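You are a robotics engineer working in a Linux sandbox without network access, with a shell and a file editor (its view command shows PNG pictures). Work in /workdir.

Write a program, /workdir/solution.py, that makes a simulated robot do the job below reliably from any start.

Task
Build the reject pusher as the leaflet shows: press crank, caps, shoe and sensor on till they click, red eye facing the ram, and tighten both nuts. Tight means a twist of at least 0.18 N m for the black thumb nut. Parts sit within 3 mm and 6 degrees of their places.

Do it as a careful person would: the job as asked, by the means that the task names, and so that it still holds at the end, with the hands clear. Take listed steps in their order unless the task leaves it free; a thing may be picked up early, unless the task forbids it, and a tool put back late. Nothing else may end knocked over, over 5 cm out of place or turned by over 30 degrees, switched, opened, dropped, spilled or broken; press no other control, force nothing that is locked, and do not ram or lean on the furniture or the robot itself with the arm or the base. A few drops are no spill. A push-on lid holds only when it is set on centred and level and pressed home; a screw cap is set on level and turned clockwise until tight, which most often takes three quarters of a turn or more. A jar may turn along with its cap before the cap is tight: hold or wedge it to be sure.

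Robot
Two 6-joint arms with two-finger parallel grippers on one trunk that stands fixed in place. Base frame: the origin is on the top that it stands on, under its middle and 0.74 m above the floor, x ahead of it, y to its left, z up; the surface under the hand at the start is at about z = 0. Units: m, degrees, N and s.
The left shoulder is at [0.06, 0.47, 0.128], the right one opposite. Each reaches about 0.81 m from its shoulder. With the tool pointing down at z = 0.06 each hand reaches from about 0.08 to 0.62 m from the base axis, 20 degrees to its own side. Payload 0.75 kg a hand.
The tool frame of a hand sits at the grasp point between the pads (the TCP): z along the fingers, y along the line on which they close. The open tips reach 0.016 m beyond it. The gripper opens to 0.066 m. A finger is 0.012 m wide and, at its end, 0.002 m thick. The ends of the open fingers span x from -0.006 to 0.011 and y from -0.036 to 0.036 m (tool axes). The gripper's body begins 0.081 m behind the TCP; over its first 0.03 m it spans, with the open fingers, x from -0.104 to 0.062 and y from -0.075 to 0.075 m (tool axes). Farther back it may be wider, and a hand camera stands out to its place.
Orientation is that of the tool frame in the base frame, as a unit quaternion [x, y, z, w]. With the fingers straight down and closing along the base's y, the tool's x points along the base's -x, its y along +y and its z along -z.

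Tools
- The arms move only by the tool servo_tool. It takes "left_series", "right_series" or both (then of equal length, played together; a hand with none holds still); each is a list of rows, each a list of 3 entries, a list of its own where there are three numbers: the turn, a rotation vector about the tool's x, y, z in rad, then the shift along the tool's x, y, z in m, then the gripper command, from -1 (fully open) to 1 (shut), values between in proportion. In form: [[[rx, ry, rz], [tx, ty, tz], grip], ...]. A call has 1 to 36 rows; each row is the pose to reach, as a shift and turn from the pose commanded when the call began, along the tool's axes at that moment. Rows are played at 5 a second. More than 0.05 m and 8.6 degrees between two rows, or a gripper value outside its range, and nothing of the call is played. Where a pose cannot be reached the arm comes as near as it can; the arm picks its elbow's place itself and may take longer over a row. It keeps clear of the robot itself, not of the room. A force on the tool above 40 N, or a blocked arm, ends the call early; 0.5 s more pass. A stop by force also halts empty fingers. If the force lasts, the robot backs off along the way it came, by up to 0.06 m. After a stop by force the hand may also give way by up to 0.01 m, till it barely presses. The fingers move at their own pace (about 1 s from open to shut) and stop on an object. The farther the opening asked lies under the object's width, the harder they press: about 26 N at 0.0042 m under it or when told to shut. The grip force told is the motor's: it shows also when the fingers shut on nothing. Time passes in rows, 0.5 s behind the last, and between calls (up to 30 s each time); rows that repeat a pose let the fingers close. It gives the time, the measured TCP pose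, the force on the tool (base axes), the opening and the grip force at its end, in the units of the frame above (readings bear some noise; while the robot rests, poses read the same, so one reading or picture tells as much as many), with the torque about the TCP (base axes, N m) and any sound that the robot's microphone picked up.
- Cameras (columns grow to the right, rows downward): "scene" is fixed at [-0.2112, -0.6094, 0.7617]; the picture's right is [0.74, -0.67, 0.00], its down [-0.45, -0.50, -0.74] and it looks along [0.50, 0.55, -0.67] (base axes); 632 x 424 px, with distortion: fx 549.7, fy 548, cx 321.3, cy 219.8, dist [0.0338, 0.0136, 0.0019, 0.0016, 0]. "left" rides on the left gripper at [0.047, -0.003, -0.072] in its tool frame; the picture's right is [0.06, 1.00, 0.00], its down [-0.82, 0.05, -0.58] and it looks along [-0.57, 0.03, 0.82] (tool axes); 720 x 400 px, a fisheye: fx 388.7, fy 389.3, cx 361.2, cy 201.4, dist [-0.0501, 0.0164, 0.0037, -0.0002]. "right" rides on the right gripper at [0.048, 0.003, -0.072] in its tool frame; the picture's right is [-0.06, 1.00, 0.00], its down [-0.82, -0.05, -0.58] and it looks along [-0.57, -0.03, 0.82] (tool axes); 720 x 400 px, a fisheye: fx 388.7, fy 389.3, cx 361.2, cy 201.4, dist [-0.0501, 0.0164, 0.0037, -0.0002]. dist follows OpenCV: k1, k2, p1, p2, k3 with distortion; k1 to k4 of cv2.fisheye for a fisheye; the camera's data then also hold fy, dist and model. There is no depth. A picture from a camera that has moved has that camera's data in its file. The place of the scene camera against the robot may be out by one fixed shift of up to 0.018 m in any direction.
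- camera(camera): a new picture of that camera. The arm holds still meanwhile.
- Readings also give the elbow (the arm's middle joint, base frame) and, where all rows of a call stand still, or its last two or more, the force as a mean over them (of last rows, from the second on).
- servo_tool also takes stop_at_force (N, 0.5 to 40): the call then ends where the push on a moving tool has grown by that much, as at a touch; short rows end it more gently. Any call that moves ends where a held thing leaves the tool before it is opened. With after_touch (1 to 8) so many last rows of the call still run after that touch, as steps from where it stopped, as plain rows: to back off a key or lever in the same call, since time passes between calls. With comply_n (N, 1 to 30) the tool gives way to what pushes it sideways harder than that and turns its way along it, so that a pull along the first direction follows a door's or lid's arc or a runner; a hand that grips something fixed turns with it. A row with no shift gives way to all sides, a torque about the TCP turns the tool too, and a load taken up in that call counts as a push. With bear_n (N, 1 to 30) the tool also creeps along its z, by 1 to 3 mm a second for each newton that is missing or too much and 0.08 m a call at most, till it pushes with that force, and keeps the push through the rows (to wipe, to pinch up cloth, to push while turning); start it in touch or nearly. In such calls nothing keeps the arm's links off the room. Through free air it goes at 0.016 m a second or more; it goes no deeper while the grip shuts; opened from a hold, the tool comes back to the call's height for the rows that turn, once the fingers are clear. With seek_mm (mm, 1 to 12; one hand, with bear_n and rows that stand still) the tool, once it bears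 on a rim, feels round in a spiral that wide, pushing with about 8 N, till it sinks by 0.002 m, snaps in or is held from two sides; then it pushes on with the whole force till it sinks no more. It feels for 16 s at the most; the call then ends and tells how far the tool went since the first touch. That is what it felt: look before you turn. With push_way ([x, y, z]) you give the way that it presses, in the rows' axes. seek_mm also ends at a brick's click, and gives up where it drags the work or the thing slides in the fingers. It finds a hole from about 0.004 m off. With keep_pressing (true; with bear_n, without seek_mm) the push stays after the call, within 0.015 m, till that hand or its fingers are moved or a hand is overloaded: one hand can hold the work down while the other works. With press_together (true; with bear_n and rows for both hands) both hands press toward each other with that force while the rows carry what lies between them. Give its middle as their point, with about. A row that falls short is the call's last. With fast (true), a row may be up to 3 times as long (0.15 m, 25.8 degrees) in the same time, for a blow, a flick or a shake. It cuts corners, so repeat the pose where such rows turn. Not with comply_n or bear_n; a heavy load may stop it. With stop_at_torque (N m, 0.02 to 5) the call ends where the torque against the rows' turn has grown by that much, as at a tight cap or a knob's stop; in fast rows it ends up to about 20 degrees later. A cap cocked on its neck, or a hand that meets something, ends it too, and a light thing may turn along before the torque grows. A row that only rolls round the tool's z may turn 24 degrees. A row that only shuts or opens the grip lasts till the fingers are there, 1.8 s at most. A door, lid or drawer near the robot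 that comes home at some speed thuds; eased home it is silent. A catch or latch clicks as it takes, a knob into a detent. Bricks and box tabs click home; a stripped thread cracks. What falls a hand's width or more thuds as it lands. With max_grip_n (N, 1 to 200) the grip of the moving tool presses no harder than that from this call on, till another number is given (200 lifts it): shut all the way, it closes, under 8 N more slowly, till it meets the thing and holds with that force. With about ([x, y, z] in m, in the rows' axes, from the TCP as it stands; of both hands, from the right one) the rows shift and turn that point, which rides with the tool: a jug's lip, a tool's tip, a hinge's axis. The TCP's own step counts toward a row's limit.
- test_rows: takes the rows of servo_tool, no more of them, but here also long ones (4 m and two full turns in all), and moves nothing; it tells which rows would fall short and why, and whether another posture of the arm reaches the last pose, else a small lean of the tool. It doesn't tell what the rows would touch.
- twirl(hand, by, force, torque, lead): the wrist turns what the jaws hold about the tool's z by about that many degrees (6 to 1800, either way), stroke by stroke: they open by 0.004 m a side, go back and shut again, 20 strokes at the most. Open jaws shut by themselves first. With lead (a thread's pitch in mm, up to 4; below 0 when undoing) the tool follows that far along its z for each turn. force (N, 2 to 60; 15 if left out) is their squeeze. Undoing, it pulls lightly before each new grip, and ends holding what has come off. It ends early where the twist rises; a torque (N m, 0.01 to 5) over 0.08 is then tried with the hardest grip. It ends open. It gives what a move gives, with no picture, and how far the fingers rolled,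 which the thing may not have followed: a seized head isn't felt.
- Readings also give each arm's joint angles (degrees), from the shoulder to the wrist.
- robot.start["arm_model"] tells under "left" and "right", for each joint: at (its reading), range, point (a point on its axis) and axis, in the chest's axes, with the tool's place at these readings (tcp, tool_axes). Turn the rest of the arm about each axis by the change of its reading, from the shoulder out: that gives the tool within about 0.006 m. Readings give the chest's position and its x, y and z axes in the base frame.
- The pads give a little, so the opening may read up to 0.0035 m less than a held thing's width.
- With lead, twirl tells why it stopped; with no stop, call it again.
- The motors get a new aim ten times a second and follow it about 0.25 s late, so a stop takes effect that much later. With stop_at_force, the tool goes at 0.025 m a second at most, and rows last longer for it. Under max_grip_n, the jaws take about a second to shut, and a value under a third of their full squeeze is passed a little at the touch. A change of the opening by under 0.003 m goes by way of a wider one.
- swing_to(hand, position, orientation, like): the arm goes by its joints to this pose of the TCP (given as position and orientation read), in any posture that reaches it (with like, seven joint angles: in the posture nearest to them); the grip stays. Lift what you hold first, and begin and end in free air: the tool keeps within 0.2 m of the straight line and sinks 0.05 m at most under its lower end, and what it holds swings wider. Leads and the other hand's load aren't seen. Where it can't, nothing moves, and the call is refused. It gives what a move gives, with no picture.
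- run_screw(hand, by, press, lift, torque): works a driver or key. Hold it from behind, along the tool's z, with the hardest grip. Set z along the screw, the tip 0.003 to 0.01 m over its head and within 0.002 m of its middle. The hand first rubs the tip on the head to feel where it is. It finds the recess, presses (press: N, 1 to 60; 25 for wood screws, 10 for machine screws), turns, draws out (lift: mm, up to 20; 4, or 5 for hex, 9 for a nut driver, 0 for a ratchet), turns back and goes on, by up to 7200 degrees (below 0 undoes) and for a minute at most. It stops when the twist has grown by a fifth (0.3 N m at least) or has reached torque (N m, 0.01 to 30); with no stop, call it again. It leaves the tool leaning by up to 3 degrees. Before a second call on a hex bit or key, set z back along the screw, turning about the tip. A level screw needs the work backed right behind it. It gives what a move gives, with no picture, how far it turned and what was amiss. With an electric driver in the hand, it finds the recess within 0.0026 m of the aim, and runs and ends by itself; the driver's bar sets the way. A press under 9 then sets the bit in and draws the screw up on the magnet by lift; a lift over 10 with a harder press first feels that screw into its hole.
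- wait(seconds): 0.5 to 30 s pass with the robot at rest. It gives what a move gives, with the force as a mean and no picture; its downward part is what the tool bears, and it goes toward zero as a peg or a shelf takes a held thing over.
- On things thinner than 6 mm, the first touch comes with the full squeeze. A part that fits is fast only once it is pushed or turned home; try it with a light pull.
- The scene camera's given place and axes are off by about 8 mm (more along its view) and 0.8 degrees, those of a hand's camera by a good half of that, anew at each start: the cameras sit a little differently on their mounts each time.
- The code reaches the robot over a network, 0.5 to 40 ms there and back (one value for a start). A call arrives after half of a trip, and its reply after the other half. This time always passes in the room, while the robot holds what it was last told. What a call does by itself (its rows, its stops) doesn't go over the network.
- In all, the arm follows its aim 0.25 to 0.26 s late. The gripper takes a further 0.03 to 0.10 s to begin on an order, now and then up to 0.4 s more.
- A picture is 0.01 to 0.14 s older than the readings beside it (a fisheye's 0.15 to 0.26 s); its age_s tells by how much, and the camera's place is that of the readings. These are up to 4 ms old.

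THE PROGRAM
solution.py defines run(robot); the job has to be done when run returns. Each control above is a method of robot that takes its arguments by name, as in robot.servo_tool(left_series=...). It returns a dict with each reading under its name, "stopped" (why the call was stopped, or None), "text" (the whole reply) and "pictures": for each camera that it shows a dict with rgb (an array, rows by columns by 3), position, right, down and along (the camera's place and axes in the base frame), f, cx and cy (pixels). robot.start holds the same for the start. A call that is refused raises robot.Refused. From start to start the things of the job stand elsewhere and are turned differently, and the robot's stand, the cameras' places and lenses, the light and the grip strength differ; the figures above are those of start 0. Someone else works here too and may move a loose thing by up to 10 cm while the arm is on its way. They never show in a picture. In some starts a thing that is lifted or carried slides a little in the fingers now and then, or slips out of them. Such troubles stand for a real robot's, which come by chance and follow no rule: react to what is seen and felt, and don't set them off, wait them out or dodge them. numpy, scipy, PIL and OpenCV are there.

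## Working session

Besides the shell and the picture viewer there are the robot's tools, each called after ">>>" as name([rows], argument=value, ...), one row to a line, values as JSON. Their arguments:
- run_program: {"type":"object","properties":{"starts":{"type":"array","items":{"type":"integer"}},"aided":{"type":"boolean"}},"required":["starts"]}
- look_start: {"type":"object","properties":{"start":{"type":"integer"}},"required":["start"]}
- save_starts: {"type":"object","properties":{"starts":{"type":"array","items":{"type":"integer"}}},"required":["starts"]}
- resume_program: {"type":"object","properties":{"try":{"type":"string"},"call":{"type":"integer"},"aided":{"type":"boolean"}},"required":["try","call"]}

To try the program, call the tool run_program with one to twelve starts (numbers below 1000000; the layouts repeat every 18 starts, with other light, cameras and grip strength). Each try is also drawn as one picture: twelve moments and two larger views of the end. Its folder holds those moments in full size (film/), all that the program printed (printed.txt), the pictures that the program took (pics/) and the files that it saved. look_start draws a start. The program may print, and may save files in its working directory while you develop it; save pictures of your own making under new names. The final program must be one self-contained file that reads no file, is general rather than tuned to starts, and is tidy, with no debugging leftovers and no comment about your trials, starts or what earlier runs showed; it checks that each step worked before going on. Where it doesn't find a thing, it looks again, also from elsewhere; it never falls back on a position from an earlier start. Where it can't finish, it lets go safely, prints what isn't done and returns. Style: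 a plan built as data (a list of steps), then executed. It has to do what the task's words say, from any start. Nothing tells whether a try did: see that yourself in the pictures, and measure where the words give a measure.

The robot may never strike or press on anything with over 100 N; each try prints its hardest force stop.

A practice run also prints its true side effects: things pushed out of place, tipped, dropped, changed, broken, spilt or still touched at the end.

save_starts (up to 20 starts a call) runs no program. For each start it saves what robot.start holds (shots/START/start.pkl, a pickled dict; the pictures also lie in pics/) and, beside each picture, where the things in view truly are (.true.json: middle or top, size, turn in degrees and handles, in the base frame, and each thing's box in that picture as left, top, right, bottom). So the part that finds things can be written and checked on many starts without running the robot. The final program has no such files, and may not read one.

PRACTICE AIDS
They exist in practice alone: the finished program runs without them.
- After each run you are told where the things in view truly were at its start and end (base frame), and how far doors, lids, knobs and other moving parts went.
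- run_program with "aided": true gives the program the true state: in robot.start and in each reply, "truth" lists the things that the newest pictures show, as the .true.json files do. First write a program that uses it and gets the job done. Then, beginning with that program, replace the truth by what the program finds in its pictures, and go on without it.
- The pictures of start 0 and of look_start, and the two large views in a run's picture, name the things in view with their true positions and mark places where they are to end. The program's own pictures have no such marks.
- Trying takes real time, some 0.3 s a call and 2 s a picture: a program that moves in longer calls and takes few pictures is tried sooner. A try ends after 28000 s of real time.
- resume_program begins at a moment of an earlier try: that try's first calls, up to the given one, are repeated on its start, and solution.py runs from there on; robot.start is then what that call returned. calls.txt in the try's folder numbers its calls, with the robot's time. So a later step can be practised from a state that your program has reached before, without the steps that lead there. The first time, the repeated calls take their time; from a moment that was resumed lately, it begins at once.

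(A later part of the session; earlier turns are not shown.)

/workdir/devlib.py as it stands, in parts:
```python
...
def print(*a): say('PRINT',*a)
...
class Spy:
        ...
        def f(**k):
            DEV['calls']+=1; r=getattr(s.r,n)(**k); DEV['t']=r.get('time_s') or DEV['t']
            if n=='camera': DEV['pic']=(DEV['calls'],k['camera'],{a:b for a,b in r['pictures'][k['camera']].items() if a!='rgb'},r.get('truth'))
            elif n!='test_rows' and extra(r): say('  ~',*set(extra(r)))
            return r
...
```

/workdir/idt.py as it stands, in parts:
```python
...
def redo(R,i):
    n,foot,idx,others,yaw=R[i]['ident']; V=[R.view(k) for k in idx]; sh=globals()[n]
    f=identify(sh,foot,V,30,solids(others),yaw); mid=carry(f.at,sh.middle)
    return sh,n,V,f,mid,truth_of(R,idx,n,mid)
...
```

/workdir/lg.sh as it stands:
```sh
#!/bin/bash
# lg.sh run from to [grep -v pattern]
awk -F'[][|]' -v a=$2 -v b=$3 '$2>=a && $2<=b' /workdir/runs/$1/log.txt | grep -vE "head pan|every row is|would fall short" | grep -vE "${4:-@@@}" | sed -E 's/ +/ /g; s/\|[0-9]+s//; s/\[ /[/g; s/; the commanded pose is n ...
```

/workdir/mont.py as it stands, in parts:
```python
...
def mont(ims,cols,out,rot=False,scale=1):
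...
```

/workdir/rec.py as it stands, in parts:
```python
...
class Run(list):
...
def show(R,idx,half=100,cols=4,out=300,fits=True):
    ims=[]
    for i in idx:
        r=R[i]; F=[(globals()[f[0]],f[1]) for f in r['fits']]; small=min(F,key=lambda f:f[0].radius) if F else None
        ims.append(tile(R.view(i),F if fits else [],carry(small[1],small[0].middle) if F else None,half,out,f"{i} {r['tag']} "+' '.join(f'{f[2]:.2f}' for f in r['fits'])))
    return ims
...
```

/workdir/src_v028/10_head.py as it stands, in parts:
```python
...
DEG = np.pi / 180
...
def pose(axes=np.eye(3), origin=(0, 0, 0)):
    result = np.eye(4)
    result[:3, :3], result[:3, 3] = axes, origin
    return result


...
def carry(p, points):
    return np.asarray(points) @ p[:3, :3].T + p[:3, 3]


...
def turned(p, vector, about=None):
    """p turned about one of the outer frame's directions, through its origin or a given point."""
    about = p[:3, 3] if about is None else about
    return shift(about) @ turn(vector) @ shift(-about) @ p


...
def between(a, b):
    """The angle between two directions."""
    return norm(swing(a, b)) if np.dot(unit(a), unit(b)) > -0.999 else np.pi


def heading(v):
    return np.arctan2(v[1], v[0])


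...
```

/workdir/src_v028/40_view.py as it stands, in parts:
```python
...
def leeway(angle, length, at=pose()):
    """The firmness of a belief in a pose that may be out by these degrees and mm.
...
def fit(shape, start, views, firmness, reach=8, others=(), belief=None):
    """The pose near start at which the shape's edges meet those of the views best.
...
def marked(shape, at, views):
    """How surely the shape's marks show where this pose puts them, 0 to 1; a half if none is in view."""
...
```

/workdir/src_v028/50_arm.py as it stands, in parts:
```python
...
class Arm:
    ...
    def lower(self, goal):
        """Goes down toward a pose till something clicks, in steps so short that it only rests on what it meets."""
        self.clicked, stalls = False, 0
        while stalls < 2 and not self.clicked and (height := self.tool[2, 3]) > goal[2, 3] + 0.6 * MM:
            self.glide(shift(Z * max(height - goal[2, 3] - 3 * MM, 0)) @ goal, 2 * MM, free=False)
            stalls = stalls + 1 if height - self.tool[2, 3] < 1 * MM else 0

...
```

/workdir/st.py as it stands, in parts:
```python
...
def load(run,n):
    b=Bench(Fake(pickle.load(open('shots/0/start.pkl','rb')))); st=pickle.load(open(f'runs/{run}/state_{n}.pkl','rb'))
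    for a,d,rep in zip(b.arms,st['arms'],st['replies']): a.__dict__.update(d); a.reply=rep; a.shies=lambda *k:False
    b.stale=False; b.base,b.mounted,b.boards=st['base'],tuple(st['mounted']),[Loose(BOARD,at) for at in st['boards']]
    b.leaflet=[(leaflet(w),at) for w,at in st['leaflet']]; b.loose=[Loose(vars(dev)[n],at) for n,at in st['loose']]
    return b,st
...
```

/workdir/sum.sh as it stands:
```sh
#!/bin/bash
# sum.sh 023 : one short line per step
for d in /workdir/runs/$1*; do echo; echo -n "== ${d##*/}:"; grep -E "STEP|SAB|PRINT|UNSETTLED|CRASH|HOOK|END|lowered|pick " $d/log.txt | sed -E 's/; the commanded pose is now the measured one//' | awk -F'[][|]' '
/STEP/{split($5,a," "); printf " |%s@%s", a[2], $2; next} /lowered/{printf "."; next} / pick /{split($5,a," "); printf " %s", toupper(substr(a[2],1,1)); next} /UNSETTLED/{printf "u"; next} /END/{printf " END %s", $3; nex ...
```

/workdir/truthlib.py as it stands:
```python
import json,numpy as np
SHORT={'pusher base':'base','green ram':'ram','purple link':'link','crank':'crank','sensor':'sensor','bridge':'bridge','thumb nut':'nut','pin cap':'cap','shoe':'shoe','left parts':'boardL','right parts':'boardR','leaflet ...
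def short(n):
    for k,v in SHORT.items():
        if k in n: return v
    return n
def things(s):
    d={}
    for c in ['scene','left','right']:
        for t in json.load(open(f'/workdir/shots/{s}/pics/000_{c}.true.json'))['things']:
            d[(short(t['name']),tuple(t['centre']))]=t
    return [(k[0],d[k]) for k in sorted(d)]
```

>>> run_program(starts=[8,10,11,13], aided=true)

```text
start 8: the program ran to its end; ended at 2482 s after 1201 calls; force stops 0; side effects: none; picture: runs/029_start8/film.png
truly, at the start (base frame, m): pusher base with its motor middle [0.263, -0.016, 0.034], turned -90.0 degrees; green ram middle [0.161, 0.203, 0.018], turned -90.0 degrees; purple link middle [0.303, 0.216, 0.019], turned -90.0 degrees; white bridge middle [0.415, -0.321, 0.005], turned -36.0 degrees; pink crank disc middle [0.356, 0.39, 0.019], turned -169.0 degrees; yellow pin cap middle [0.277, -0.316, 0.015], turned -59.0 degrees; yellow pin cap middle [0.179, -0.256, 0.015], turned 156.0 degrees; black thumb nut middle [0.359, -0.158, 0.008], turned -72.0 degrees; black thumb nut middle [0.227, -0.196, 0.016], turned 133.0 degrees; pink pusher shoe middle [0.231, -0.264, 0.018], turned 89.0 degrees; blue sensor middle [0.21, 0.285, 0.024], turned -166.0 degrees; leaflet middle [0.517, -0.012, 0.133], turned -91.0 degrees; left parts board of the reject pusher middle [0.263, 0.264, 0.008], turned -90.0 degrees; right parts board of the reject pusher middle [0.263, -0.296, 0.004], turned -90.0 degrees
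truly, at the end (base frame, m): pusher base with its motor middle [0.262, -0.017, 0.034], turned -90.0 degrees; green ram middle [0.262, -0.074, 0.046], turned -90.0 degrees; purple link middle [0.271, 0.019, 0.052], turned 77.0 degrees; white bridge middle [0.262, -0.078, 0.053], turned -90.0 degrees; pink crank disc middle [0.263, 0.058, 0.05], turned -91.0 degrees; yellow pin cap middle [0.281, 0.058, 0.063], turned -169.0 degrees; yellow pin cap middle [0.263, -0.019, 0.063], turned 68.0 degrees; black thumb nut middle [0.231, -0.079, 0.066], turned 63.0 degrees; black thumb nut middle [0.293, -0.079, 0.066], turned 154.0 degrees; pink pusher shoe middle [0.262, -0.135, 0.058], turned -90.0 degrees; blue sensor middle [0.304, 0.003, 0.034], turned -90.0 degrees; right parts board of the reject pusher middle [0.263, -0.296, 0.004], turned -90.0 degrees; left parts board of the reject pusher middle [0.263, 0.264, 0.008], turned -90.0 degrees; leaflet middle [0.517, -0.012, 0.133], turned -91.0 degrees

start 10: the program ran to its end; ended at 2540 s after 1573 calls; force stops 0; side effects: none; picture: runs/029_start10/film.png
truly, at the start (base frame, m): pusher base with its motor middle [0.28, 0.031, 0.034], turned -98.0 degrees; green ram middle [0.229, 0.323, 0.026], turned 51.0 degrees; purple link middle [0.303, 0.266, 0.019], turned -90.0 degrees; white bridge middle [0.045, -0.184, 0.005], turned 145.0 degrees; pink crank disc middle [0.436, 0.371, 0.014], turned -28.0 degrees; yellow pin cap middle [0.097, -0.295, 0.007], turned -41.0 degrees; yellow pin cap middle [0.36, -0.188, 0.007], turned 162.0 degrees; black thumb nut middle [0.216, -0.328, 0.016], turned -13.0 degrees; black thumb nut middle [0.306, -0.333, 0.016], turned -58.0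 degrees; pink pusher shoe middle [0.133, -0.141, 0.01], turned 161.0 degrees; blue sensor middle [0.083, 0.244, 0.016], turned -62.0 degrees; leaflet middle [0.522, 0.053, 0.133], turned -97.0 degrees; left parts board of the reject pusher middle [0.263, 0.314, 0.008], turned -90.0 degrees; right parts board of the reject pusher middle [0.263, -0.246, 0.004], turned -90.0 degrees
truly, at the end (base frame, m): pusher base with its motor middle [0.279, 0.03, 0.034], turned -99.0 degrees; green ram middle [0.271, -0.027, 0.046], turned -99.0 degrees; purple link middle [0.294, 0.064, 0.052], turned -111.0 degrees; white bridge middle [0.271, -0.032, 0.053], turned 81.0 degrees; pink crank disc middle [0.291, 0.104, 0.05], turned -100.0 degrees; yellow pin cap middle [0.279, 0.028, 0.063], turned 109.0 degrees; yellow pin cap middle [0.308, 0.101, 0.063], turned -105.0 degrees; black thumb nut middle [0.301, -0.036, 0.066], turned 10.0 degrees; black thumb nut middle [0.239, -0.027, 0.066], turned 35.0 degrees; pink pusher shoe middle [0.262, -0.087, 0.058], turned -99.0 degrees; blue sensor middle [0.323, 0.043, 0.034], turned -99.0 degrees; left parts board of the reject pusher middle [0.262, 0.314, 0.008], turned -90.0 degrees; right parts board of the reject pusher middle [0.263, -0.246, 0.004], turned -90.0 degrees; leaflet middle [0.522, 0.053, 0.133], turned -97.0 degrees

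start 11: the program ran to its end; ended at 3019 s after 1752 calls; force stops 0; side effects: none; picture: runs/029_start11/film.png
truly, at the start (base frame, m): pusher base with its motor middle [0.268, 0.022, 0.034], turned -84.0 degrees; green ram middle [0.09, 0.216, 0.018], turned -117.0 degrees; purple link middle [0.303, 0.266, 0.019], turned -90.0 degrees; white bridge middle [0.228, -0.321, 0.013], turned 151.0 degrees; pink crank disc middle [0.453, 0.326, 0.014], turned -122.0 degrees; yellow pin cap middle [0.289, -0.419, 0.007], turned 46.0 degrees; yellow pin cap middle [0.139, -0.217, 0.007], turned -173.0 degrees; black thumb nut middle [0.253, -0.227, 0.016], turned -176.0 degrees; black thumb nut middle [0.116, -0.159, 0.008], turned 165.0 degrees; pink pusher shoe middle [0.053, -0.184, 0.01], turned -13.0 degrees; blue sensor middle [0.211, 0.431, 0.016], turned 84.0 degrees; leaflet middle [0.548, 0.035, 0.133], turned -98.0 degrees; right parts board of the reject pusher middle [0.263, -0.246, 0.004], turned -90.0 degrees; left parts board of the reject pusher middle [0.263, 0.314, 0.008], turned -90.0 degrees
truly, at the end (base frame, m): pusher base with its motor middle [0.267, 0.021, 0.034], turned -84.0 degrees; green ram middle [0.273, -0.037, 0.046], turned -84.0 degrees; purple link middle [0.272, 0.057, 0.052], turned 82.0 degrees; white bridge middle [0.273, -0.04, 0.053], turned 96.0 degrees; pink crank disc middle [0.259, 0.096, 0.05], turned -90.0 degrees; yellow pin cap middle [0.267, 0.018, 0.063], turned -70.0 degrees; yellow pin cap middle [0.277, 0.096, 0.063], turned 67.0 degrees; black thumb nut middle [0.242, -0.044, 0.066], turned 142.0 degrees; black thumb nut middle [0.304, -0.037, 0.066], turned 47.0 degrees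; pink pusher shoe middle [0.387, -0.423, 0.01], turned -171.0 degrees; blue sensor middle [0.306, 0.045, 0.034], turned -84.0 degrees; left parts board of the reject pusher middle [0.263, 0.314, 0.008], turned -90.0 degrees; right parts board of the reject pusher middle [0.263, -0.246, 0.004], turned -90.0 degrees; leaflet middle [0.548, 0.035, 0.133], turned -98.0 degrees

start 13: the program ran to its end; ended at 2848 s after 1775 calls; force stops 0; side effects: none; picture: runs/029_start13/film.png
truly, at the start (base frame, m): pusher base with its motor middle [0.277, 0.017, 0.034], turned -90.0 degrees; green ram middle [0.132, 0.28, 0.024], turned -35.0 degrees; purple link middle [0.287, 0.278, 0.019], turned -88.0 degrees; white bridge middle [0.075, -0.191, 0.005], turned -141.0 degrees; pink crank disc middle [0.521, 0.377, 0.014], turned -135.0 degrees; yellow pin cap middle [0.304, -0.387, 0.007], turned -140.0 degrees; yellow pin cap middle [0.423, -0.257, 0.007], turned -6.0 degrees; black thumb nut middle [0.245, -0.403, 0.008], turned 11.0 degrees; black thumb nut middle [0.163, -0.283, 0.008], turned -90.0 degrees; pink pusher shoe middle [0.105, -0.073, 0.01], turned -124.0 degrees; leaflet middle [0.514, 0.018, 0.133], turned -100.0 degrees; right parts board of the reject pusher middle [0.263, -0.246, 0.004], turned -90.0 degrees; left parts board of the reject pusher middle [0.245, 0.325, 0.008], turned -88.0 degrees
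truly, at the end (base frame, m): pusher base with its motor middle [0.276, 0.016, 0.034], turned -91.0 degrees; green ram middle [0.275, -0.043, 0.046], turned -91.0 degrees; purple link middle [0.286, 0.051, 0.052], turned -104.0 degrees; white bridge middle [0.276, -0.046, 0.053], turned 89.0 degrees; pink crank disc middle [0.278, 0.091, 0.05], turned -91.0 degrees; yellow pin cap middle [0.277, 0.012, 0.063], turned -81.0 degrees; yellow pin cap middle [0.296, 0.09, 0.063], turned -138.0 degrees; black thumb nut middle [0.244, -0.046, 0.066], turned 38.0 degrees; black thumb nut middle [0.306, -0.047, 0.066], turned -28.0 degrees; pink pusher shoe middle [0.388, -0.423, 0.01], turned -172.0 degrees; blue sensor middle [0.318, 0.035, 0.034], turned -91.0 degrees; left parts board of the reject pusher middle [0.245, 0.325, 0.008], turned -88.0 degrees; right parts board of the reject pusher middle [0.263, -0.246, 0.004], turned -90.0 degrees; leaflet middle [0.514, 0.018, 0.133], turned -100.0 degrees
```

```bash
cd /workdir && ./sum.sh 029
```

```text
== 029_start10: |survey@0
      !![70 p31] SAB flip sensor  L. L.
      !![125 p43] SAB flip crank  L.
      !![155 p52] SAB failed it is not where it was seen 
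      !![161 p52] SAB flip ram  L.
      !![189 p58] SAB flip bridge  R.
      !![214 p64] SAB flip first nut  R. R.
      !![266 p76] SAB flip link  L.
      !![290 p82] SAB flip crank cap  R. R.
      !![545 p94] SAB flip shoe 
      !![551 p97] SAB failed no flip  |sensor@558 L. L. L. |crank@707 L. |ram@740 L
      !![754 p166] PRINT ram: the fingers missed it  L. L. |bridge@839 R. |first@876 R... |second@1137 R. R. R. |link@1312 L. L. |crank@1396 R
      !![1405 p266] PRINT crank cap: it has moved  R. |ram@1448 R. L. L. |shoe@1535 R. END 2540s
== 029_start11: |survey@0
      !![70 p31] SAB flip sensor 
      !![140 p34] SAB failed no flip 
      !![147 p34] SAB flip crank  L.
      !![178 p43] SAB failed it is not where it was seen 
      !![184 p43] SAB flip ram  L.
      !![224 p49] SAB flip bridge  R.
      !![260 p55] SAB flip first nut  R. R.
      !![311 p67] SAB flip link  L.
      !![336 p73] SAB flip crank cap  R. R.
      !![397 p85] SAB flip shoe  R. |sensor@422 L. |crank@594 L. |ram@626 L. R. |bridge@710 R. |first@750 R. R. R... |second@939 R. |link@1061 L..........
      !![1203 p243] PRINT link: it would not go on . L. |crank@1271 R. |ram@1314 R. L. L. |shoe@1405 R. R.
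      !![1465 p302] PRINT shoe: it did not click . R..
      !![1521 p311] PRINT shoe: it did not click . R.
      !![1570 p319] PRINT shoe: it did not click . R.
      !![1619 p327] PRINT shoe: it did not click . R.
      !![1666 p335] PRINT shoe: it did not click . R...
      !![1736 p345] PRINT shoe: it did not click .
      !![1752 p345] PRINT Not done: shoe  END 3019s
== 029_start13: |survey@0
      !![70 p31] SAB flip sensor 
      !![77 p34] SAB failed no flip 
      !![83 p34] SAB flip crank  L.
      !![117 p43] SAB failed it is not where it was seen 
      !![123 p43] SAB flip ram  L.
      !![201 p49] SAB flip bridge  R.
      !![228 p55] SAB flip first nut  R. R.
      !![450 p67] SAB flip link  L.
      !![476 p73] SAB flip crank cap  R. R.
      !![532 p85] SAB flip shoe  R. |sensor@555 L. |crank@662 L. |ram@696 L. R. |bridge@772 R. |first@816 R... |second@1051 R. R. R. |link@1220 L. |crank@1271 R. L. L. |ram@1363 R. |shoe@1398 R. R. R.
      !![1483 p284] PRINT shoe: it did not click . R.
      !![1532 p292] PRINT shoe: it did not click . R.
      !![1583 p300] PRINT shoe: it did not click . R.
      !![1633 p308] PRINT shoe: it did not click . R..
      !![1698 p320] PRINT shoe: it did not click . R..
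      !![1759 p329] PRINT shoe: it did not click .
      !![1775 p329] PRINT Not done: shoe  END 2848s
== 029_start8: |survey@0
      !![71 p31] SAB flip sensor  L. L.
      !![121 p43] SAB flip crank  L.
      !![152 p52] SAB failed it is not where it was seen 
      !![158 p52] SAB flip ram  L.
      !![183 p58] SAB flip bridge  R.
      !![208 p64] SAB flip first nut  R. R.
      !![260 p76] SAB flip link  L.
      !![285 p82] SAB flip crank cap  R. R.
      !![337 p94] SAB flip shoe  R
      !![352 p99] SAB failed the fingers missed it  |sensor@361 L. L. L. |crank@514 L. |ram@552 L. R. |bridge@633 R. |first@672 R... |second@814 R. R. R. |link@977 L. |crank@1032 R. |ram@1069 R. R. R. |shoe@1161 R. END 2482s
```

```bash
cd /workdir && cat > tr.py <<'E'
# identify results against truth
from rec import *
from truthlib import short
for d in sorted(glob.glob('runs/'+sys.argv[1])):
    R=pickle.load(open(d+'/log.pkl','rb')); out=[]
    for i,r in enumerate(R):
        if 'ident' in r and r['fits'][0][0] in sys.argv[2].split(','):
            n,at,sc=r['fits'][0][:3]; m=carry(at,globals()[n].middle)
            T=[t for q in R[i-2:i+1] for t in q['truth'] if n.lower() in t['name'] and 'board' not in t['name']]
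            t=min(T,key=lambda t:norm(t['centre']-m)) if T else None
            out.append(f"p{i} {n[:3]} {sc:.2f} t{between(at[:3,2],Z)/DEG:.0f}/"+(f"{t.get('tilt')} e{norm(t['centre']-m)*1000:.0f}" if t else '-'))
    print(d[5:],' | '.join(out))
E
python tr.py '029*' SHOE,LINK,BRIDGE; python tr.py '029*' CRANK,RAM;  python tr.py '029*' SENSOR,NUT,CAP; ./lg.sh 029_start10 740 756 refit; ./lg.sh 029_start8 337 353 refit
```

```text
029_start10 p61 BRI 1.05 t0/- | p79 LIN 0.77 t0/- | p97 SHO 0.87 t0/- | p187 BRI 1.06 t0/- | p249 LIN 0.70 t0/0 e3 | p255 LIN 0.73 t0/0 e3 | p301 SHO 0.86 t0/0 e6
029_start11 p52 BRI 1.02 t0/0 e1 | p70 LIN 0.86 t0/0 e5 | p88 SHO 0.81 t0/0 e2 | p166 BRI 0.94 t0/0 e2 | p227 LIN 0.76 t0/0 e4 | p248 LIN 0.79 t0/0 e7 | p290 SHO 0.74 t90/90 e1 | p296 SHO 0.85 t0/180 e3 | p305 SHO 0.81 t0/180 e2 | p314 SHO 0.84 t0/180 e2 | p322 SHO 0.84 t0/180 e2 | p330 SHO 0.79 t0/180 e2 | p338 SHO 0.83 t1/180 e3
029_start13 p52 BRI 1.06 t1/0 e2 | p70 LIN 0.79 t0/- | p88 SHO 0.85 t0/- | p164 BRI 1.09 t0/- | p225 LIN 0.75 t0/- | p267 SHO 0.76 t90/90 e3 | p273 SHO 0.75 t90/90 e3 | p279 SHO 0.85 t0/180 e3 | p287 SHO 0.87 t0/180 e4 | p295 SHO 0.86 t0/180 e3 | p303 SHO 0.86 t0/180 e2 | p311 SHO 0.80 t0/180 e3 | p323 SHO 0.85 t0/180 e3
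029_start8 p61 BRI 0.96 t0/0 e2 | p79 LIN 0.80 t0/0 e5 | p97 SHO 0.85 t0/0 e1 | p185 BRI 0.85 t0/0 e2 | p247 LIN 0.73 t0/0 e5 | p289 SHO 0.84 t0/0 e1
029_start10 p46 CRA 0.94 t0/- | p52 CRA 0.13 t0/- | p55 RAM 0.82 t0/- | p154 CRA 0.77 t0/- | p164 RAM 0.61 t89/- | p169 RAM 0.61 t90/- | p175 RAM 0.95 t0/-
029_start11 p37 CRA 0.83 t0/0 e5 | p43 CRA 0.15 t0/0 e36 | p46 RAM 0.93 t1/0 e3 | p136 CRA 0.85 t0/0 e6 | p147 RAM 0.77 t90/90 e2 | p153 RAM 0.91 t0/0 e1
029_start13 p37 CRA 0.74 t0/0 e3 | p43 CRA 0.16 t0/0 e35 | p46 RAM 0.75 t5/5 e2 | p136 CRA 0.83 t0/- | p146 RAM 0.73 t89/- | p152 RAM 0.89 t1/-
029_start8 p46 CRA 0.86 t10/9 e6 | p52 CRA 0.13 t0/0 e30 | p55 RAM 0.86 t1/0 e5 | p157 CRA 0.74 t0/0 e6 | p167 RAM 0.71 t90/90 e5 | p173 RAM 0.96 t0/0 e4
029_start10 p34 SEN 0.99 t0/0 e3 | p40 SEN 0.85 t90/90 e3 | p67 NUT 0.89 t0/- | p73 NUT 0.70 t90/- | p85 CAP 0.74 t0/- | p91 CAP 0.83 t88/- | p132 SEN 0.86 t180/- | p138 SEN 0.85 t90/- | p144 SEN 1.02 t0/- | p197 NUT 0.86 t0/- | p218 NUT 0.99 t180/- | p224 NUT 0.81 t90/90 e8 | p230 NUT 0.91 t0/0 e8 | p265 CAP 0.77 t0/0 e6 | p269 CAP 0.76 t0/0 e6 | p279 CAP 0.96 t180/180 e8 | p285 CAP 0.65 t90/90 e4 | p291 CAP 0.85 t0/0 e3
029_start11 p34 SEN 0.91 t0/0 e7 | p58 NUT 0.87 t0/0 e2 | p64 NUT 0.85 t90/90 e2 | p76 CAP 0.83 t0/0 e3 | p82 CAP 0.88 t88/88 e2 | p126 SEN 0.91 t0/0 e7 | p176 NUT 0.96 t180/180 e2 | p182 NUT 0.89 t90/90 e2 | p188 NUT 0.85 t0/0 e3 | p208 NUT 0.88 t0/0 e1 | p258 CAP 0.75 t0/0 e3 | p268 CAP 0.94 t180/180 e2 | p274 CAP 0.82 t87/88 e1 | p280 CAP 0.80 t2/0 e2
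029_start13 p34 SEN 0.91 t1/0 e5 | p58 NUT 0.85 t0/0 e3 | p64 NUT 0.82 t90/90 e3 | p76 CAP 0.75 t0/- | p82 CAP 0.88 t87/- | p126 SEN 0.93 t1/- | p174 NUT 0.75 t0/- | p194 NUT 0.97 t180/- | p200 NUT 0.90 t90/- | p206 NUT 0.88 t0/- | p235 CAP 0.92 t180/- | p241 CAP 0.73 t86/85 e4 | p247 CAP 0.76 t0/0 e5 | p257 CAP 0.72 t0/0 e4
029_start8 p34 SEN 0.79 t0/0 e5 | p40 SEN 0.77 t90/90 e7 | p67 NUT 0.90 t0/0 e2 | p73 NUT 0.81 t90/90 e2 | p85 CAP 0.73 t2/0 e2 | p91 CAP 0.68 t88/88 e1 | p134 SEN 0.77 t180/180 e7 | p140 SEN 0.77 t90/90 e7 | p146 SEN 0.92 t1/0 e6 | p196 NUT 0.83 t0/0 e1 | p216 NUT 0.98 t180/180 e3 | p222 NUT 0.83 t90/90 e1 | p228 NUT 0.88 t0/0 e2 | p257 CAP 0.60 t0/0 e1 | p267 CAP 0.91 t180/180 e1 | p273 CAP 0.81 t90/90 e2 | p279 CAP 0.72 t0/0 e2
[740|p161] SEAT crank score 0.75 n456 [0.1 0.1 -1.2 0.2 -0.4 0.8] clicked True
[740|p161] STEP ram cpu 167 rss 236 10:16:43
[746|p164] identify RAM 0.61 marks 0.76 tilt 89 yaw -35 [469.1 461.5 13.1] foot 0.3 3
[746|p164] pick left w10 open30 lean75 cost0.8 q [1.6 34.1 80.5 -11.7 74. -48.9] -> [141.1 -24.1 4.1] [-60.8 37.9 87.1 -50.4 84.6 129.7]
[754|p166] PRINT ram: the fingers missed it
[754|p166] free_hands
[337|p94] SAB flip shoe
[344|p97] identify SHOE 0.85 marks 0.50 tilt 0 yaw 89 [231.7 -263.3 17.9] foot 7.9 3
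[344|p97] pick right w27 open47 lean37 cost0.2 q [78.5 -4.4 149.4 -57.9 44.4 -53.8] -> [418.7 -428.6 24.4] [20.7 0.3 136.9 -53.2 27.9 88.2]
[352|p99] SAB failed the fingers missed it
[352|p99] free_hands
```

```bash
cd /workdir && python - <<'E'
from rec import *
ims=[]
for run,idx in (('029_start11',[86,87,88,89,294,295,296,298]),('029_start13',[86,87,88,90,277,278,279,281])):
    R=Run(run); ims+=show(R,idx,80,4,300,False)
mont(ims,4,'v/a.png')
ims=show(Run('029_start10'),[164,165,166],170)+show(Run('029_start8'),[99],170)+show(Run('029_start8'),[49,50,51,52],190)
mont(ims,4,'v/b.png')
E
```

```text
(no output)
```

View /workdir/v/a.png

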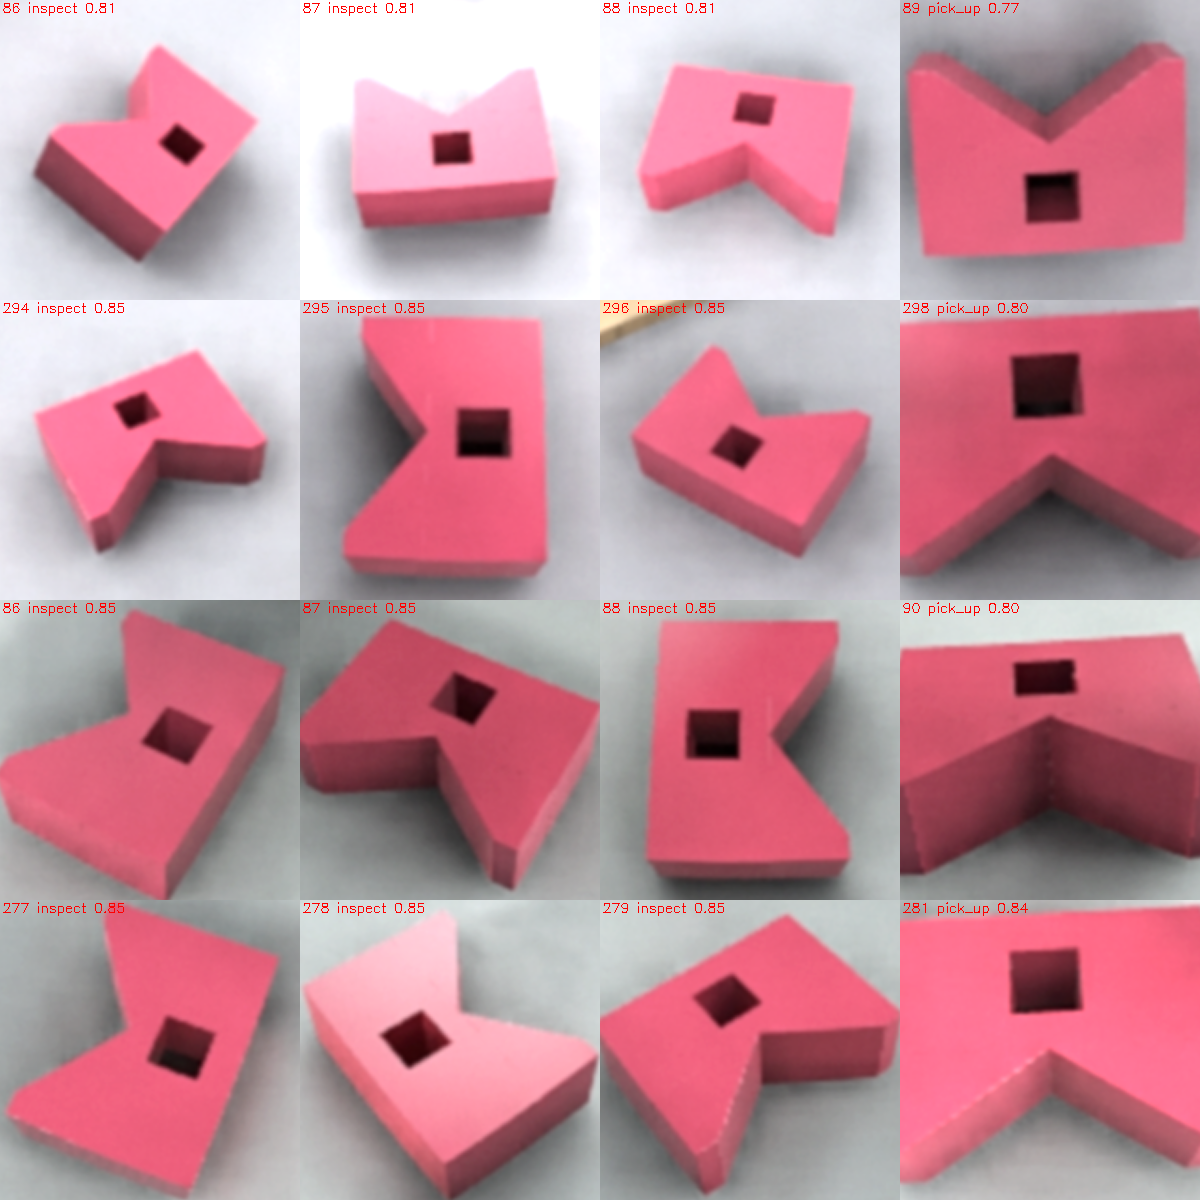

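View /workdir/v/b.png

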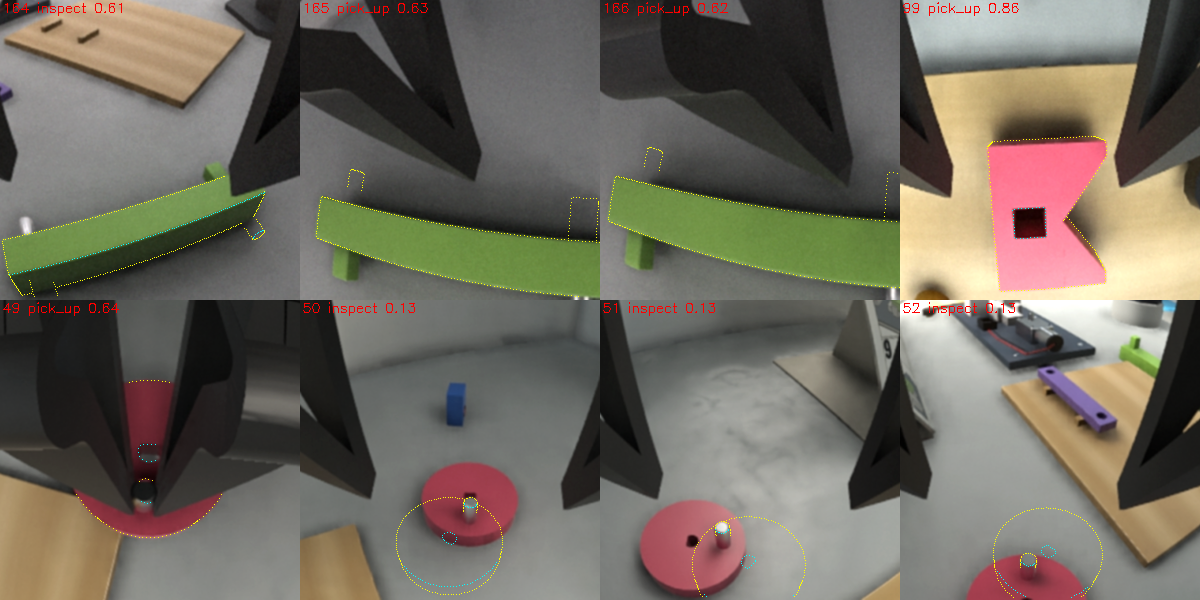

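```bash
cd /workdir && sed -n '/^def marked/,/^def /p' src/40_view.py; sed -n '/^class Fit/,/^def slide/p' src/40_view.py | head -110; cat idt.py
```

```text
def marked(shape, at, views):
    """How surely the shape's marks show where this pose puts them, 0 to 1; a half if none is in view."""
    total, weight = 0.15, 0.3
    for view, mark in product(views, shape.marks):
        face = shift(mark.centre) @ turn(swing(Z, mark.normal))
        facing = unit(view.place[:3, 3] - carry(at, face[:3, 3] * MM)) @ at[:3, :3] @ mark.normal
        circles = carry(face, [ring(circle(0, 0, radius, 12), 0) for radius in mark.radii]) + [[0 * Z], [mark.beside]]
        pixels = view.project(carry(at, circles * MM))
        if facing > 0.3 and view.shows(pixels).all():
            inner, outer = np.log(np.median(view.colours(pixels), 1) + 10)
            total, weight = total + facing * ramp(norm(inner - outer), 0.2, 0.5), weight + facing
    return total / weight


class Fit:
    at: np.ndarray
    score: float = 0.0      # how well the edges in view were met, 0 to 1
    share: float = 0.0      # the share of the edges that was in view
    count: int = 0
    firmness: np.ndarray = field(default_factory=lambda: np.zeros((6, 6)))

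    def __lt__(self, other):
        return self.score < other.score


def leeway(angle, length, at=pose()):
    """The firmness of a belief in a pose that may be out by these degrees and mm.

    Each is one value, or three along the outer frame's axes.
    """
    axes = block_diag(at[:3, :3], at[:3, :3])
    return axes.T / np.r_[np.ones(3) * angle * DEG, np.ones(3) * length * MM] ** 2 @ axes


def fit(shape, start, views, firmness, reach=8, others=(), belief=None):
    """The pose near start at which the shape's edges meet those of the views best.

    All views but the last may be shifted a little, as the arm's readings are not exact,
    and an outline that blur has swollen all round is not taken for a nearer one.
    """
    at, belief = start, start if belief is None else belief
    nudges, swell = np.zeros((len(views), 3)), 0.0
    holds = np.repeat([1 / (0.4 * MM) ** 2] * (len(views) - 1) + [1 / (0.001 * MM) ** 2], 3)
    for span in [reach] + [r for r in (12, 6) if r < reach * 0.8] + [3]:
        traces = [Trace(shape, at @ shift(nudge), view, others).search(span) for view, nudge in zip(views, nudges)]
        count = sum(len(trace.points) for trace in traces)
        if count < 8:
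            return Fit(start)
        for width in np.geomspace(span * 0.7, max(1.2, span * 0.2), 4):
            miss, weight, rate = zip(*[t.compare(at @ shift(n), swell, width) for t, n in zip(traces, nudges)])
            miss, weight = np.concatenate(miss), np.concatenate(weight)
            rate = np.c_[np.vstack(rate), block_diag(*[rows[:, 3:] for rows in rate]),
                         np.concatenate([trace.outline for trace in traces])]
            pulled = rate.T * weight / max(1, width * 0.6) ** 2
            step = np.linalg.solve(
                pulled @ rate + block_diag(firmness, np.diag(holds), 2),
                pulled @ miss + np.r_[firmness @ untwist(inverse(at) @ belief), -holds * nudges.ravel(), -2 * swell])
            at, nudges, swell = at @ twist(step[:6]), nudges + step[6:-1].reshape(-1, 3), swell + step[-1]
    worth = np.concatenate([np.where(trace.outline | trace.rims, 1, 0.4) for trace in traces])
    return Fit(at, float(np.minimum(weight, worth).sum() / worth.sum()),
               count / sum(trace.whole for trace in traces), count, (pulled @ rate)[:6, :6])


def slide(shape, guess, view, span, others=()):
# re-run identify on recorded close-ups and compare with the truth
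from rec import *
from truthlib import short
def truth_of(R,idx,name,mid):
    T=[t for i in idx for t in (R[i]['truth'] or []) if short(t['name'])==name.lower()]
    return min(T,key=lambda t:norm(t['centre']-mid)) if T else None
def redo(R,i):
    n,foot,idx,others,yaw=R[i]['ident']; V=[R.view(k) for k in idx]; sh=globals()[n]
    f=identify(sh,foot,V,30,solids(others),yaw); mid=carry(f.at,sh.middle)
    return sh,n,V,f,mid,truth_of(R,idx,n,mid)
if __name__=='__main__':
  ims=[]
  for d in sorted(sum([glob.glob('runs/'+p) for p in sys.argv[1].split(',')],[])):
    R=Run(d[5:]); seen=set()
    for i,r in enumerate(R):
        if 'ident' in r and (len(sys.argv)<3 or r['ident'][0] in sys.argv[2]):
            key=(r['ident'][0],*np.round(r['ident'][1][:2]/.02))
            if key in seen: continue
            seen.add(key); t0=time.time(); sh,n,V,f,mid,t=redo(R,i)
            print(d[5:],i,n,f'{f.score:.2f} m{marked(sh,f.at,V):.2f} tilt {between(f.at[:3,2],Z)/DEG:.0f}/{t and t["tilt"]} yaw {heading(f.at[:3,0])/DEG:.1f}/{t and t["yaw"]}',t and (mid-t['centre'])*1000,f'{time.time()-t0:.1f}s')
            ims+=[tile(v,[(sh,f.at)],mid,int(min(200,30+sh.radius*2600)),200,f'{d[14:]} {i}') for v in V]
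  mont(ims,6,'v/a.png')
```

```bash
cd /workdir && cat > t.py <<'E'
from idt import *
for run,i in (('029_start10',164),('029_start10',169),('029_start11',147),('029_start13',146),('029_start8',167),('029_start10',55),('029_start13',46),('029_start8',55)):
    R=Run(run); sh,n,V,f,mid,t=redo(R,i); out=[]
    for ax in (0*Z,X,Y,Z):
        g=fit(sh,f.at@turned(pose(),ax*np.pi,.01*Z),V,leeway(8,8),8); out.append(f'{g.score:.2f}/m{marked(sh,g.at,V):.2f}')
    print(run,i,f'{f.score:.2f}',out)
E
python t.py
```

```text
029_start10 164 0.61 ['0.58/m0.76', '0.60/m0.39', '0.66/m0.50', '0.57/m0.50']
029_start10 169 0.61 ['0.68/m0.50', '0.57/m0.50', '0.58/m0.50', '0.61/m0.50']
029_start11 147 0.77 ['0.74/m0.80', '0.65/m0.50', '0.65/m0.50', '0.64/m0.20']
029_start13 146 0.73 ['0.70/m0.76', '0.60/m0.80', '0.60/m0.79', '0.65/m0.50']
029_start8 167 0.71 ['0.68/m0.80', '0.63/m0.50', '0.64/m0.50', '0.62/m0.20']
029_start10 55 0.82 ['0.65/m0.94', '0.69/m0.50', '0.69/m0.50', '0.57/m0.06']
029_start13 46 0.75 ['0.62/m0.88', '0.64/m0.50', '0.63/m0.50', '0.56/m0.09']
029_start8 55 0.86 ['0.69/m0.88', '0.72/m0.50', '0.72/m0.50', '0.61/m0.31']
```

```bash
cd /workdir && grep -H "SEAT crank s" runs/02[3-9]*/log.txt | sed -E 's/runs\/0([0-9]+)_start([0-9]+).*\[ *(\S+) +(\S+) +(\S+) .*/\1_\2:\5/' | tr '\n' ' '; echo; ./lg.sh 029_start11 594 626 'lower from'; ./lg.sh 029_start11 1061 1271 'lower from|refit' | head -40
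```

```text
23_1:-0.1 23_12:0.6 23_15:-0.3 23_3:-0.8 23_4:-0.1 23_5:-0.9 23_6:0.3 23_9:0.2 24_1:0.6 24_12:0.4 24_13:0.4 24_14:-0.1 24_16:-0. 24_17:-0.7 24_2:0.2 24_3:-0.5 24_7:0.6 24_8:0. 25_36:0.1 25_40:0.6 25_41:-1.2 25_42:-0.2 25_44:-0.7 25_45:0. 25_46:0.1 25_47:-0.2 25_51:-0. 25_52:-0.3 26_37:-0.4 26_38:1. 26_39:-0.1 26_43:-0.3 26_48:-0.3 26_49:-0.6 26_50:0.8 26_53:-0.5 26_59:-0.7 26_70:-0.1 28_54:0.6 28_55:0.4 28_56:-0. 28_57:-0.3 28_58:-0. 28_60:0.1 28_61:-0.2 28_62:0.5 28_63:-0.3 28_66:-2.2 29_10:-1.2 29_11:-3.6 29_13:0.6 29_8:-1.2 
[594|p133] refit BASE 0.60 n513 [-0.3 -0.1 -0.2 0.4 -0.3 -0.9]
[594|p133] refit BASE 0.73 n415 [0.1 0.4 0.1 -1.2 -0.6 0.3]
[594|p133] SEAT sensor score 0.72 n280 [-0.3 0.4 0.1 0. -0.3 0.4] clicked True
[594|p133] STEP crank cpu 154 rss 234 10:13:55
[600|p136] identify CRANK 0.85 marks 0.64 tilt 0 yaw -46 [409.9 351.3 13.3] foot -0.7 3
[600|p136] pick left w60 open66 lean0 cost0.0 q [-19. 15.2 112.8 -0. 52.1 26.9] -> seat [-61.9 20.3 96.5 -0.1 63.4 22.3]
[602|p137] refit CRANK 0.72 n205 [-0. -0. 0.4 0.3 -0.3 0. ]
[604|p138] refit CRANK 0.74 n208 [-0. 0. 0. 0. -0.1 0.1]
[608|p139] refit CRANK 0.74 n189 [-0.2 0. -0.1 0.4 0.1 0.8]
[608|p139] held [0.2 0.2 0.1 -0.3 0.1 -1.3] gap 0.0589 25.8
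[610|p140] refit CRANK 0.71 n188 [0. 0.1 -0.1 -0.2 -0.1 -0.3]
[610|p140] refit BASE 0.59 n576 [0. -0.1 -0.1 1.8 0.7 -0.4]
[612|p141] refit CRANK 0.71 n189 [0.1 -0.1 -0.1 0.1 0. -0.2]
[612|p141] refit BASE 0.58 n524 [0. 0. -0. -0.6 0.1 0.5]
[613|p142] refit CRANK 0.71 n188 [0.1 -0. -0.1 0. 0. -0. ]
[613|p142] refit BASE 0.57 n522 [0. -0. -0. 0.2 0. 0. ]
[619|p142] ~ heard: snap
[619|p142] lowered; left [-0.2 0.6 3.1] F [-0.5, -0.7, 7.2]
[626|p144] refit BASE 0.70 n644 [0.2 0. 0.1 -1.3 0.6 1. ]
[626|p144] refit BASE 0.57 n628 [-0.3 0.1 0.1 0.8 -0.6 -0.1]
[626|p144] SEAT crank score 0.72 n465 [0.3 0. -3.6 -0.6 -0.1 1.2] clicked True
[626|p144] STEP ram cpu 160 rss 234 10:14:53
[1061|p222] SEAT second nut score 0.69 n312 [0.3 0.5 -0.7 0.2 -0.1 0.1] clicked False
[1061|p222] STEP link cpu 217 rss 234 10:29:35
[1077|p227] identify LINK 0.76 marks 0.50 tilt 0 yaw -159 [413.5 196.1 3.9] foot -0.1 3
[1077|p227] pick left w18 open38 lean0 cost0.8 q [-38.1 26.3 94. 0. 59.7 120.4] -> seat [-63. 26.2 84. 0.2 69.9 34.6]
[1086|p230] held [0. -0.2 -0.2 -0.1 0. -1. ] gap 0.0168 25.8
[1095|p232] lowered; left [0.1 -0.2 17.7] F [-3.4, 3.5, 6.2]
[1106|p233] lowered; left [0.2 0.5 16. ] F [0.6, -1.4, 8.9]
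[1128|p235] lowered; left [0.4 -0.6 15.6] F [-7.3, 11.1, 1.7]
[1141|p236] lowered; left [0.6 -0.4 12.4] F [3.9, -6.4, 8.6]
[1154|p238] lowered; left [1. -1.4 17.3] F [1.4, -3.6, 11.5]
[1162|p239] lowered; left [1.1 -0.5 17.6] F [0.3, 3.6, 7.4]
[1171|p240] lowered; left [0.4 -0.7 17.8] F [1.4, -0.9, 9.6]
[1183|p241] lowered; left [-0.1 0.3 18. ] F [-2.6, 2.4, 7.1]
[1194|p242] lowered; left [0.4 -0. 17.8] F [-7.3, 13.2, 1.4]
[1202|p243] lowered; left [0.5 -1. 16.9] F [5.2, -6.8, 11.5]
[1203|p243] PRINT link: it would not go on
[1203|p243] free_hands
[1215|p243] lowered; left [0.4 0.8 4.1] F [-0.3, -1.3, 10.8]
[1233|p248] identify LINK 0.79 marks 0.50 tilt 0 yaw -10 [434.8 400.3 3.2] foot -0.8 3
[1233|p248] pick left w18 open38 lean0 cost0.8 q [-10.5 16.9 109.8 0. 53.3 -0.1] -> seat [-63. 26.3 84. 0.1 70. 34.6]
[1242|p251] held [-0. 0.1 -0.1 -0.8 0.1 0.3] gap 0.0168 26.5
[1263|p253] lowered; left [-0.1 -1.2 2. ] F [2.9, -6.1, 11.0]
[1271|p255] SEAT link score 0.71 n500 [0. 0.1 -0.3 1.5 -0.3 -0. ] clicked False
[1271|p255] STEP crank cap cpu 234 rss 234 10:36:36
```

```bash
cd /workdir && python - <<'E'
from rec import *
R=Run('029_start11'); last=None
for i,r in enumerate(R):
    T={t['name'][:10]:t for t in r['truth']}
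    if 'pink crank' in T and i>130:
        y=(T['pink crank']['yaw'],T.get('pusher bas',{}).get('yaw')); F=[round(heading(f[1][:3,0])/DEG,1) for f in r['fits'] if f[0]=='CRANK']
        if y[0]!=last or F: print(i,r['tag'],y,F,end='; ')
        last=y[0]
ims=show(R,[134,135,136],90)+show(R,[138,139,142],130)+show(R,[143,144],90)
R=Run('028_start66'); I=[i for i,r in enumerate(R) if any(f[0]=='CRANK' for f in r['fits'])]; print([(i,round(heading(f[1][:3,0])/DEG,1)) for i in I for f in R[i]['fits'] if f[0]=='CRANK'])
ims+=show(R,I[:3],90)+show(R,[I[4],I[5],I[-3]],130)+show(R,I[-2:],90)
mont(ims,4,'v/a.png')
E
```

```text
131 put_on (-45.0, -84.0) []; 134 inspect (-45.0, -84.0) [np.float64(-45.8)]; 135 inspect (-45.0, -84.0) [np.float64(-45.8)]; 136 inspect (-45.0, -84.0) [np.float64(-45.8)]; 137 pick_up (-45.0, -84.0) [np.float64(-45.5)]; 138 pick_up (-45.0, -84.0) [np.float64(-45.5)]; 139 pick_up (-45.0, -84.0) [np.float64(-45.1)]; 140 put_on (-89.0, -84.0) [np.float64(-84.1)]; 141 put_on (-90.0, -84.0) [np.float64(-84.6)]; 142 put_on (-90.0, -84.0) [np.float64(-84.7)]; 143 confirm (-89.0, -84.0) [np.float64(-87.8)]; 144 confirm (-89.0, -84.0) [np.float64(-87.7)]; 194 put_on (-90.0, -84.0) []; [(43, np.float64(84.5)), (44, np.float64(84.5)), (45, np.float64(84.5)), (46, np.float64(86.0)), (47, np.float64(86.2)), (48, np.float64(86.4)), (49, np.float64(27.8)), (50, np.float64(28.0)), (51, np.float64(28.2)), (52, np.float64(25.7)), (53, np.float64(25.9))]
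```

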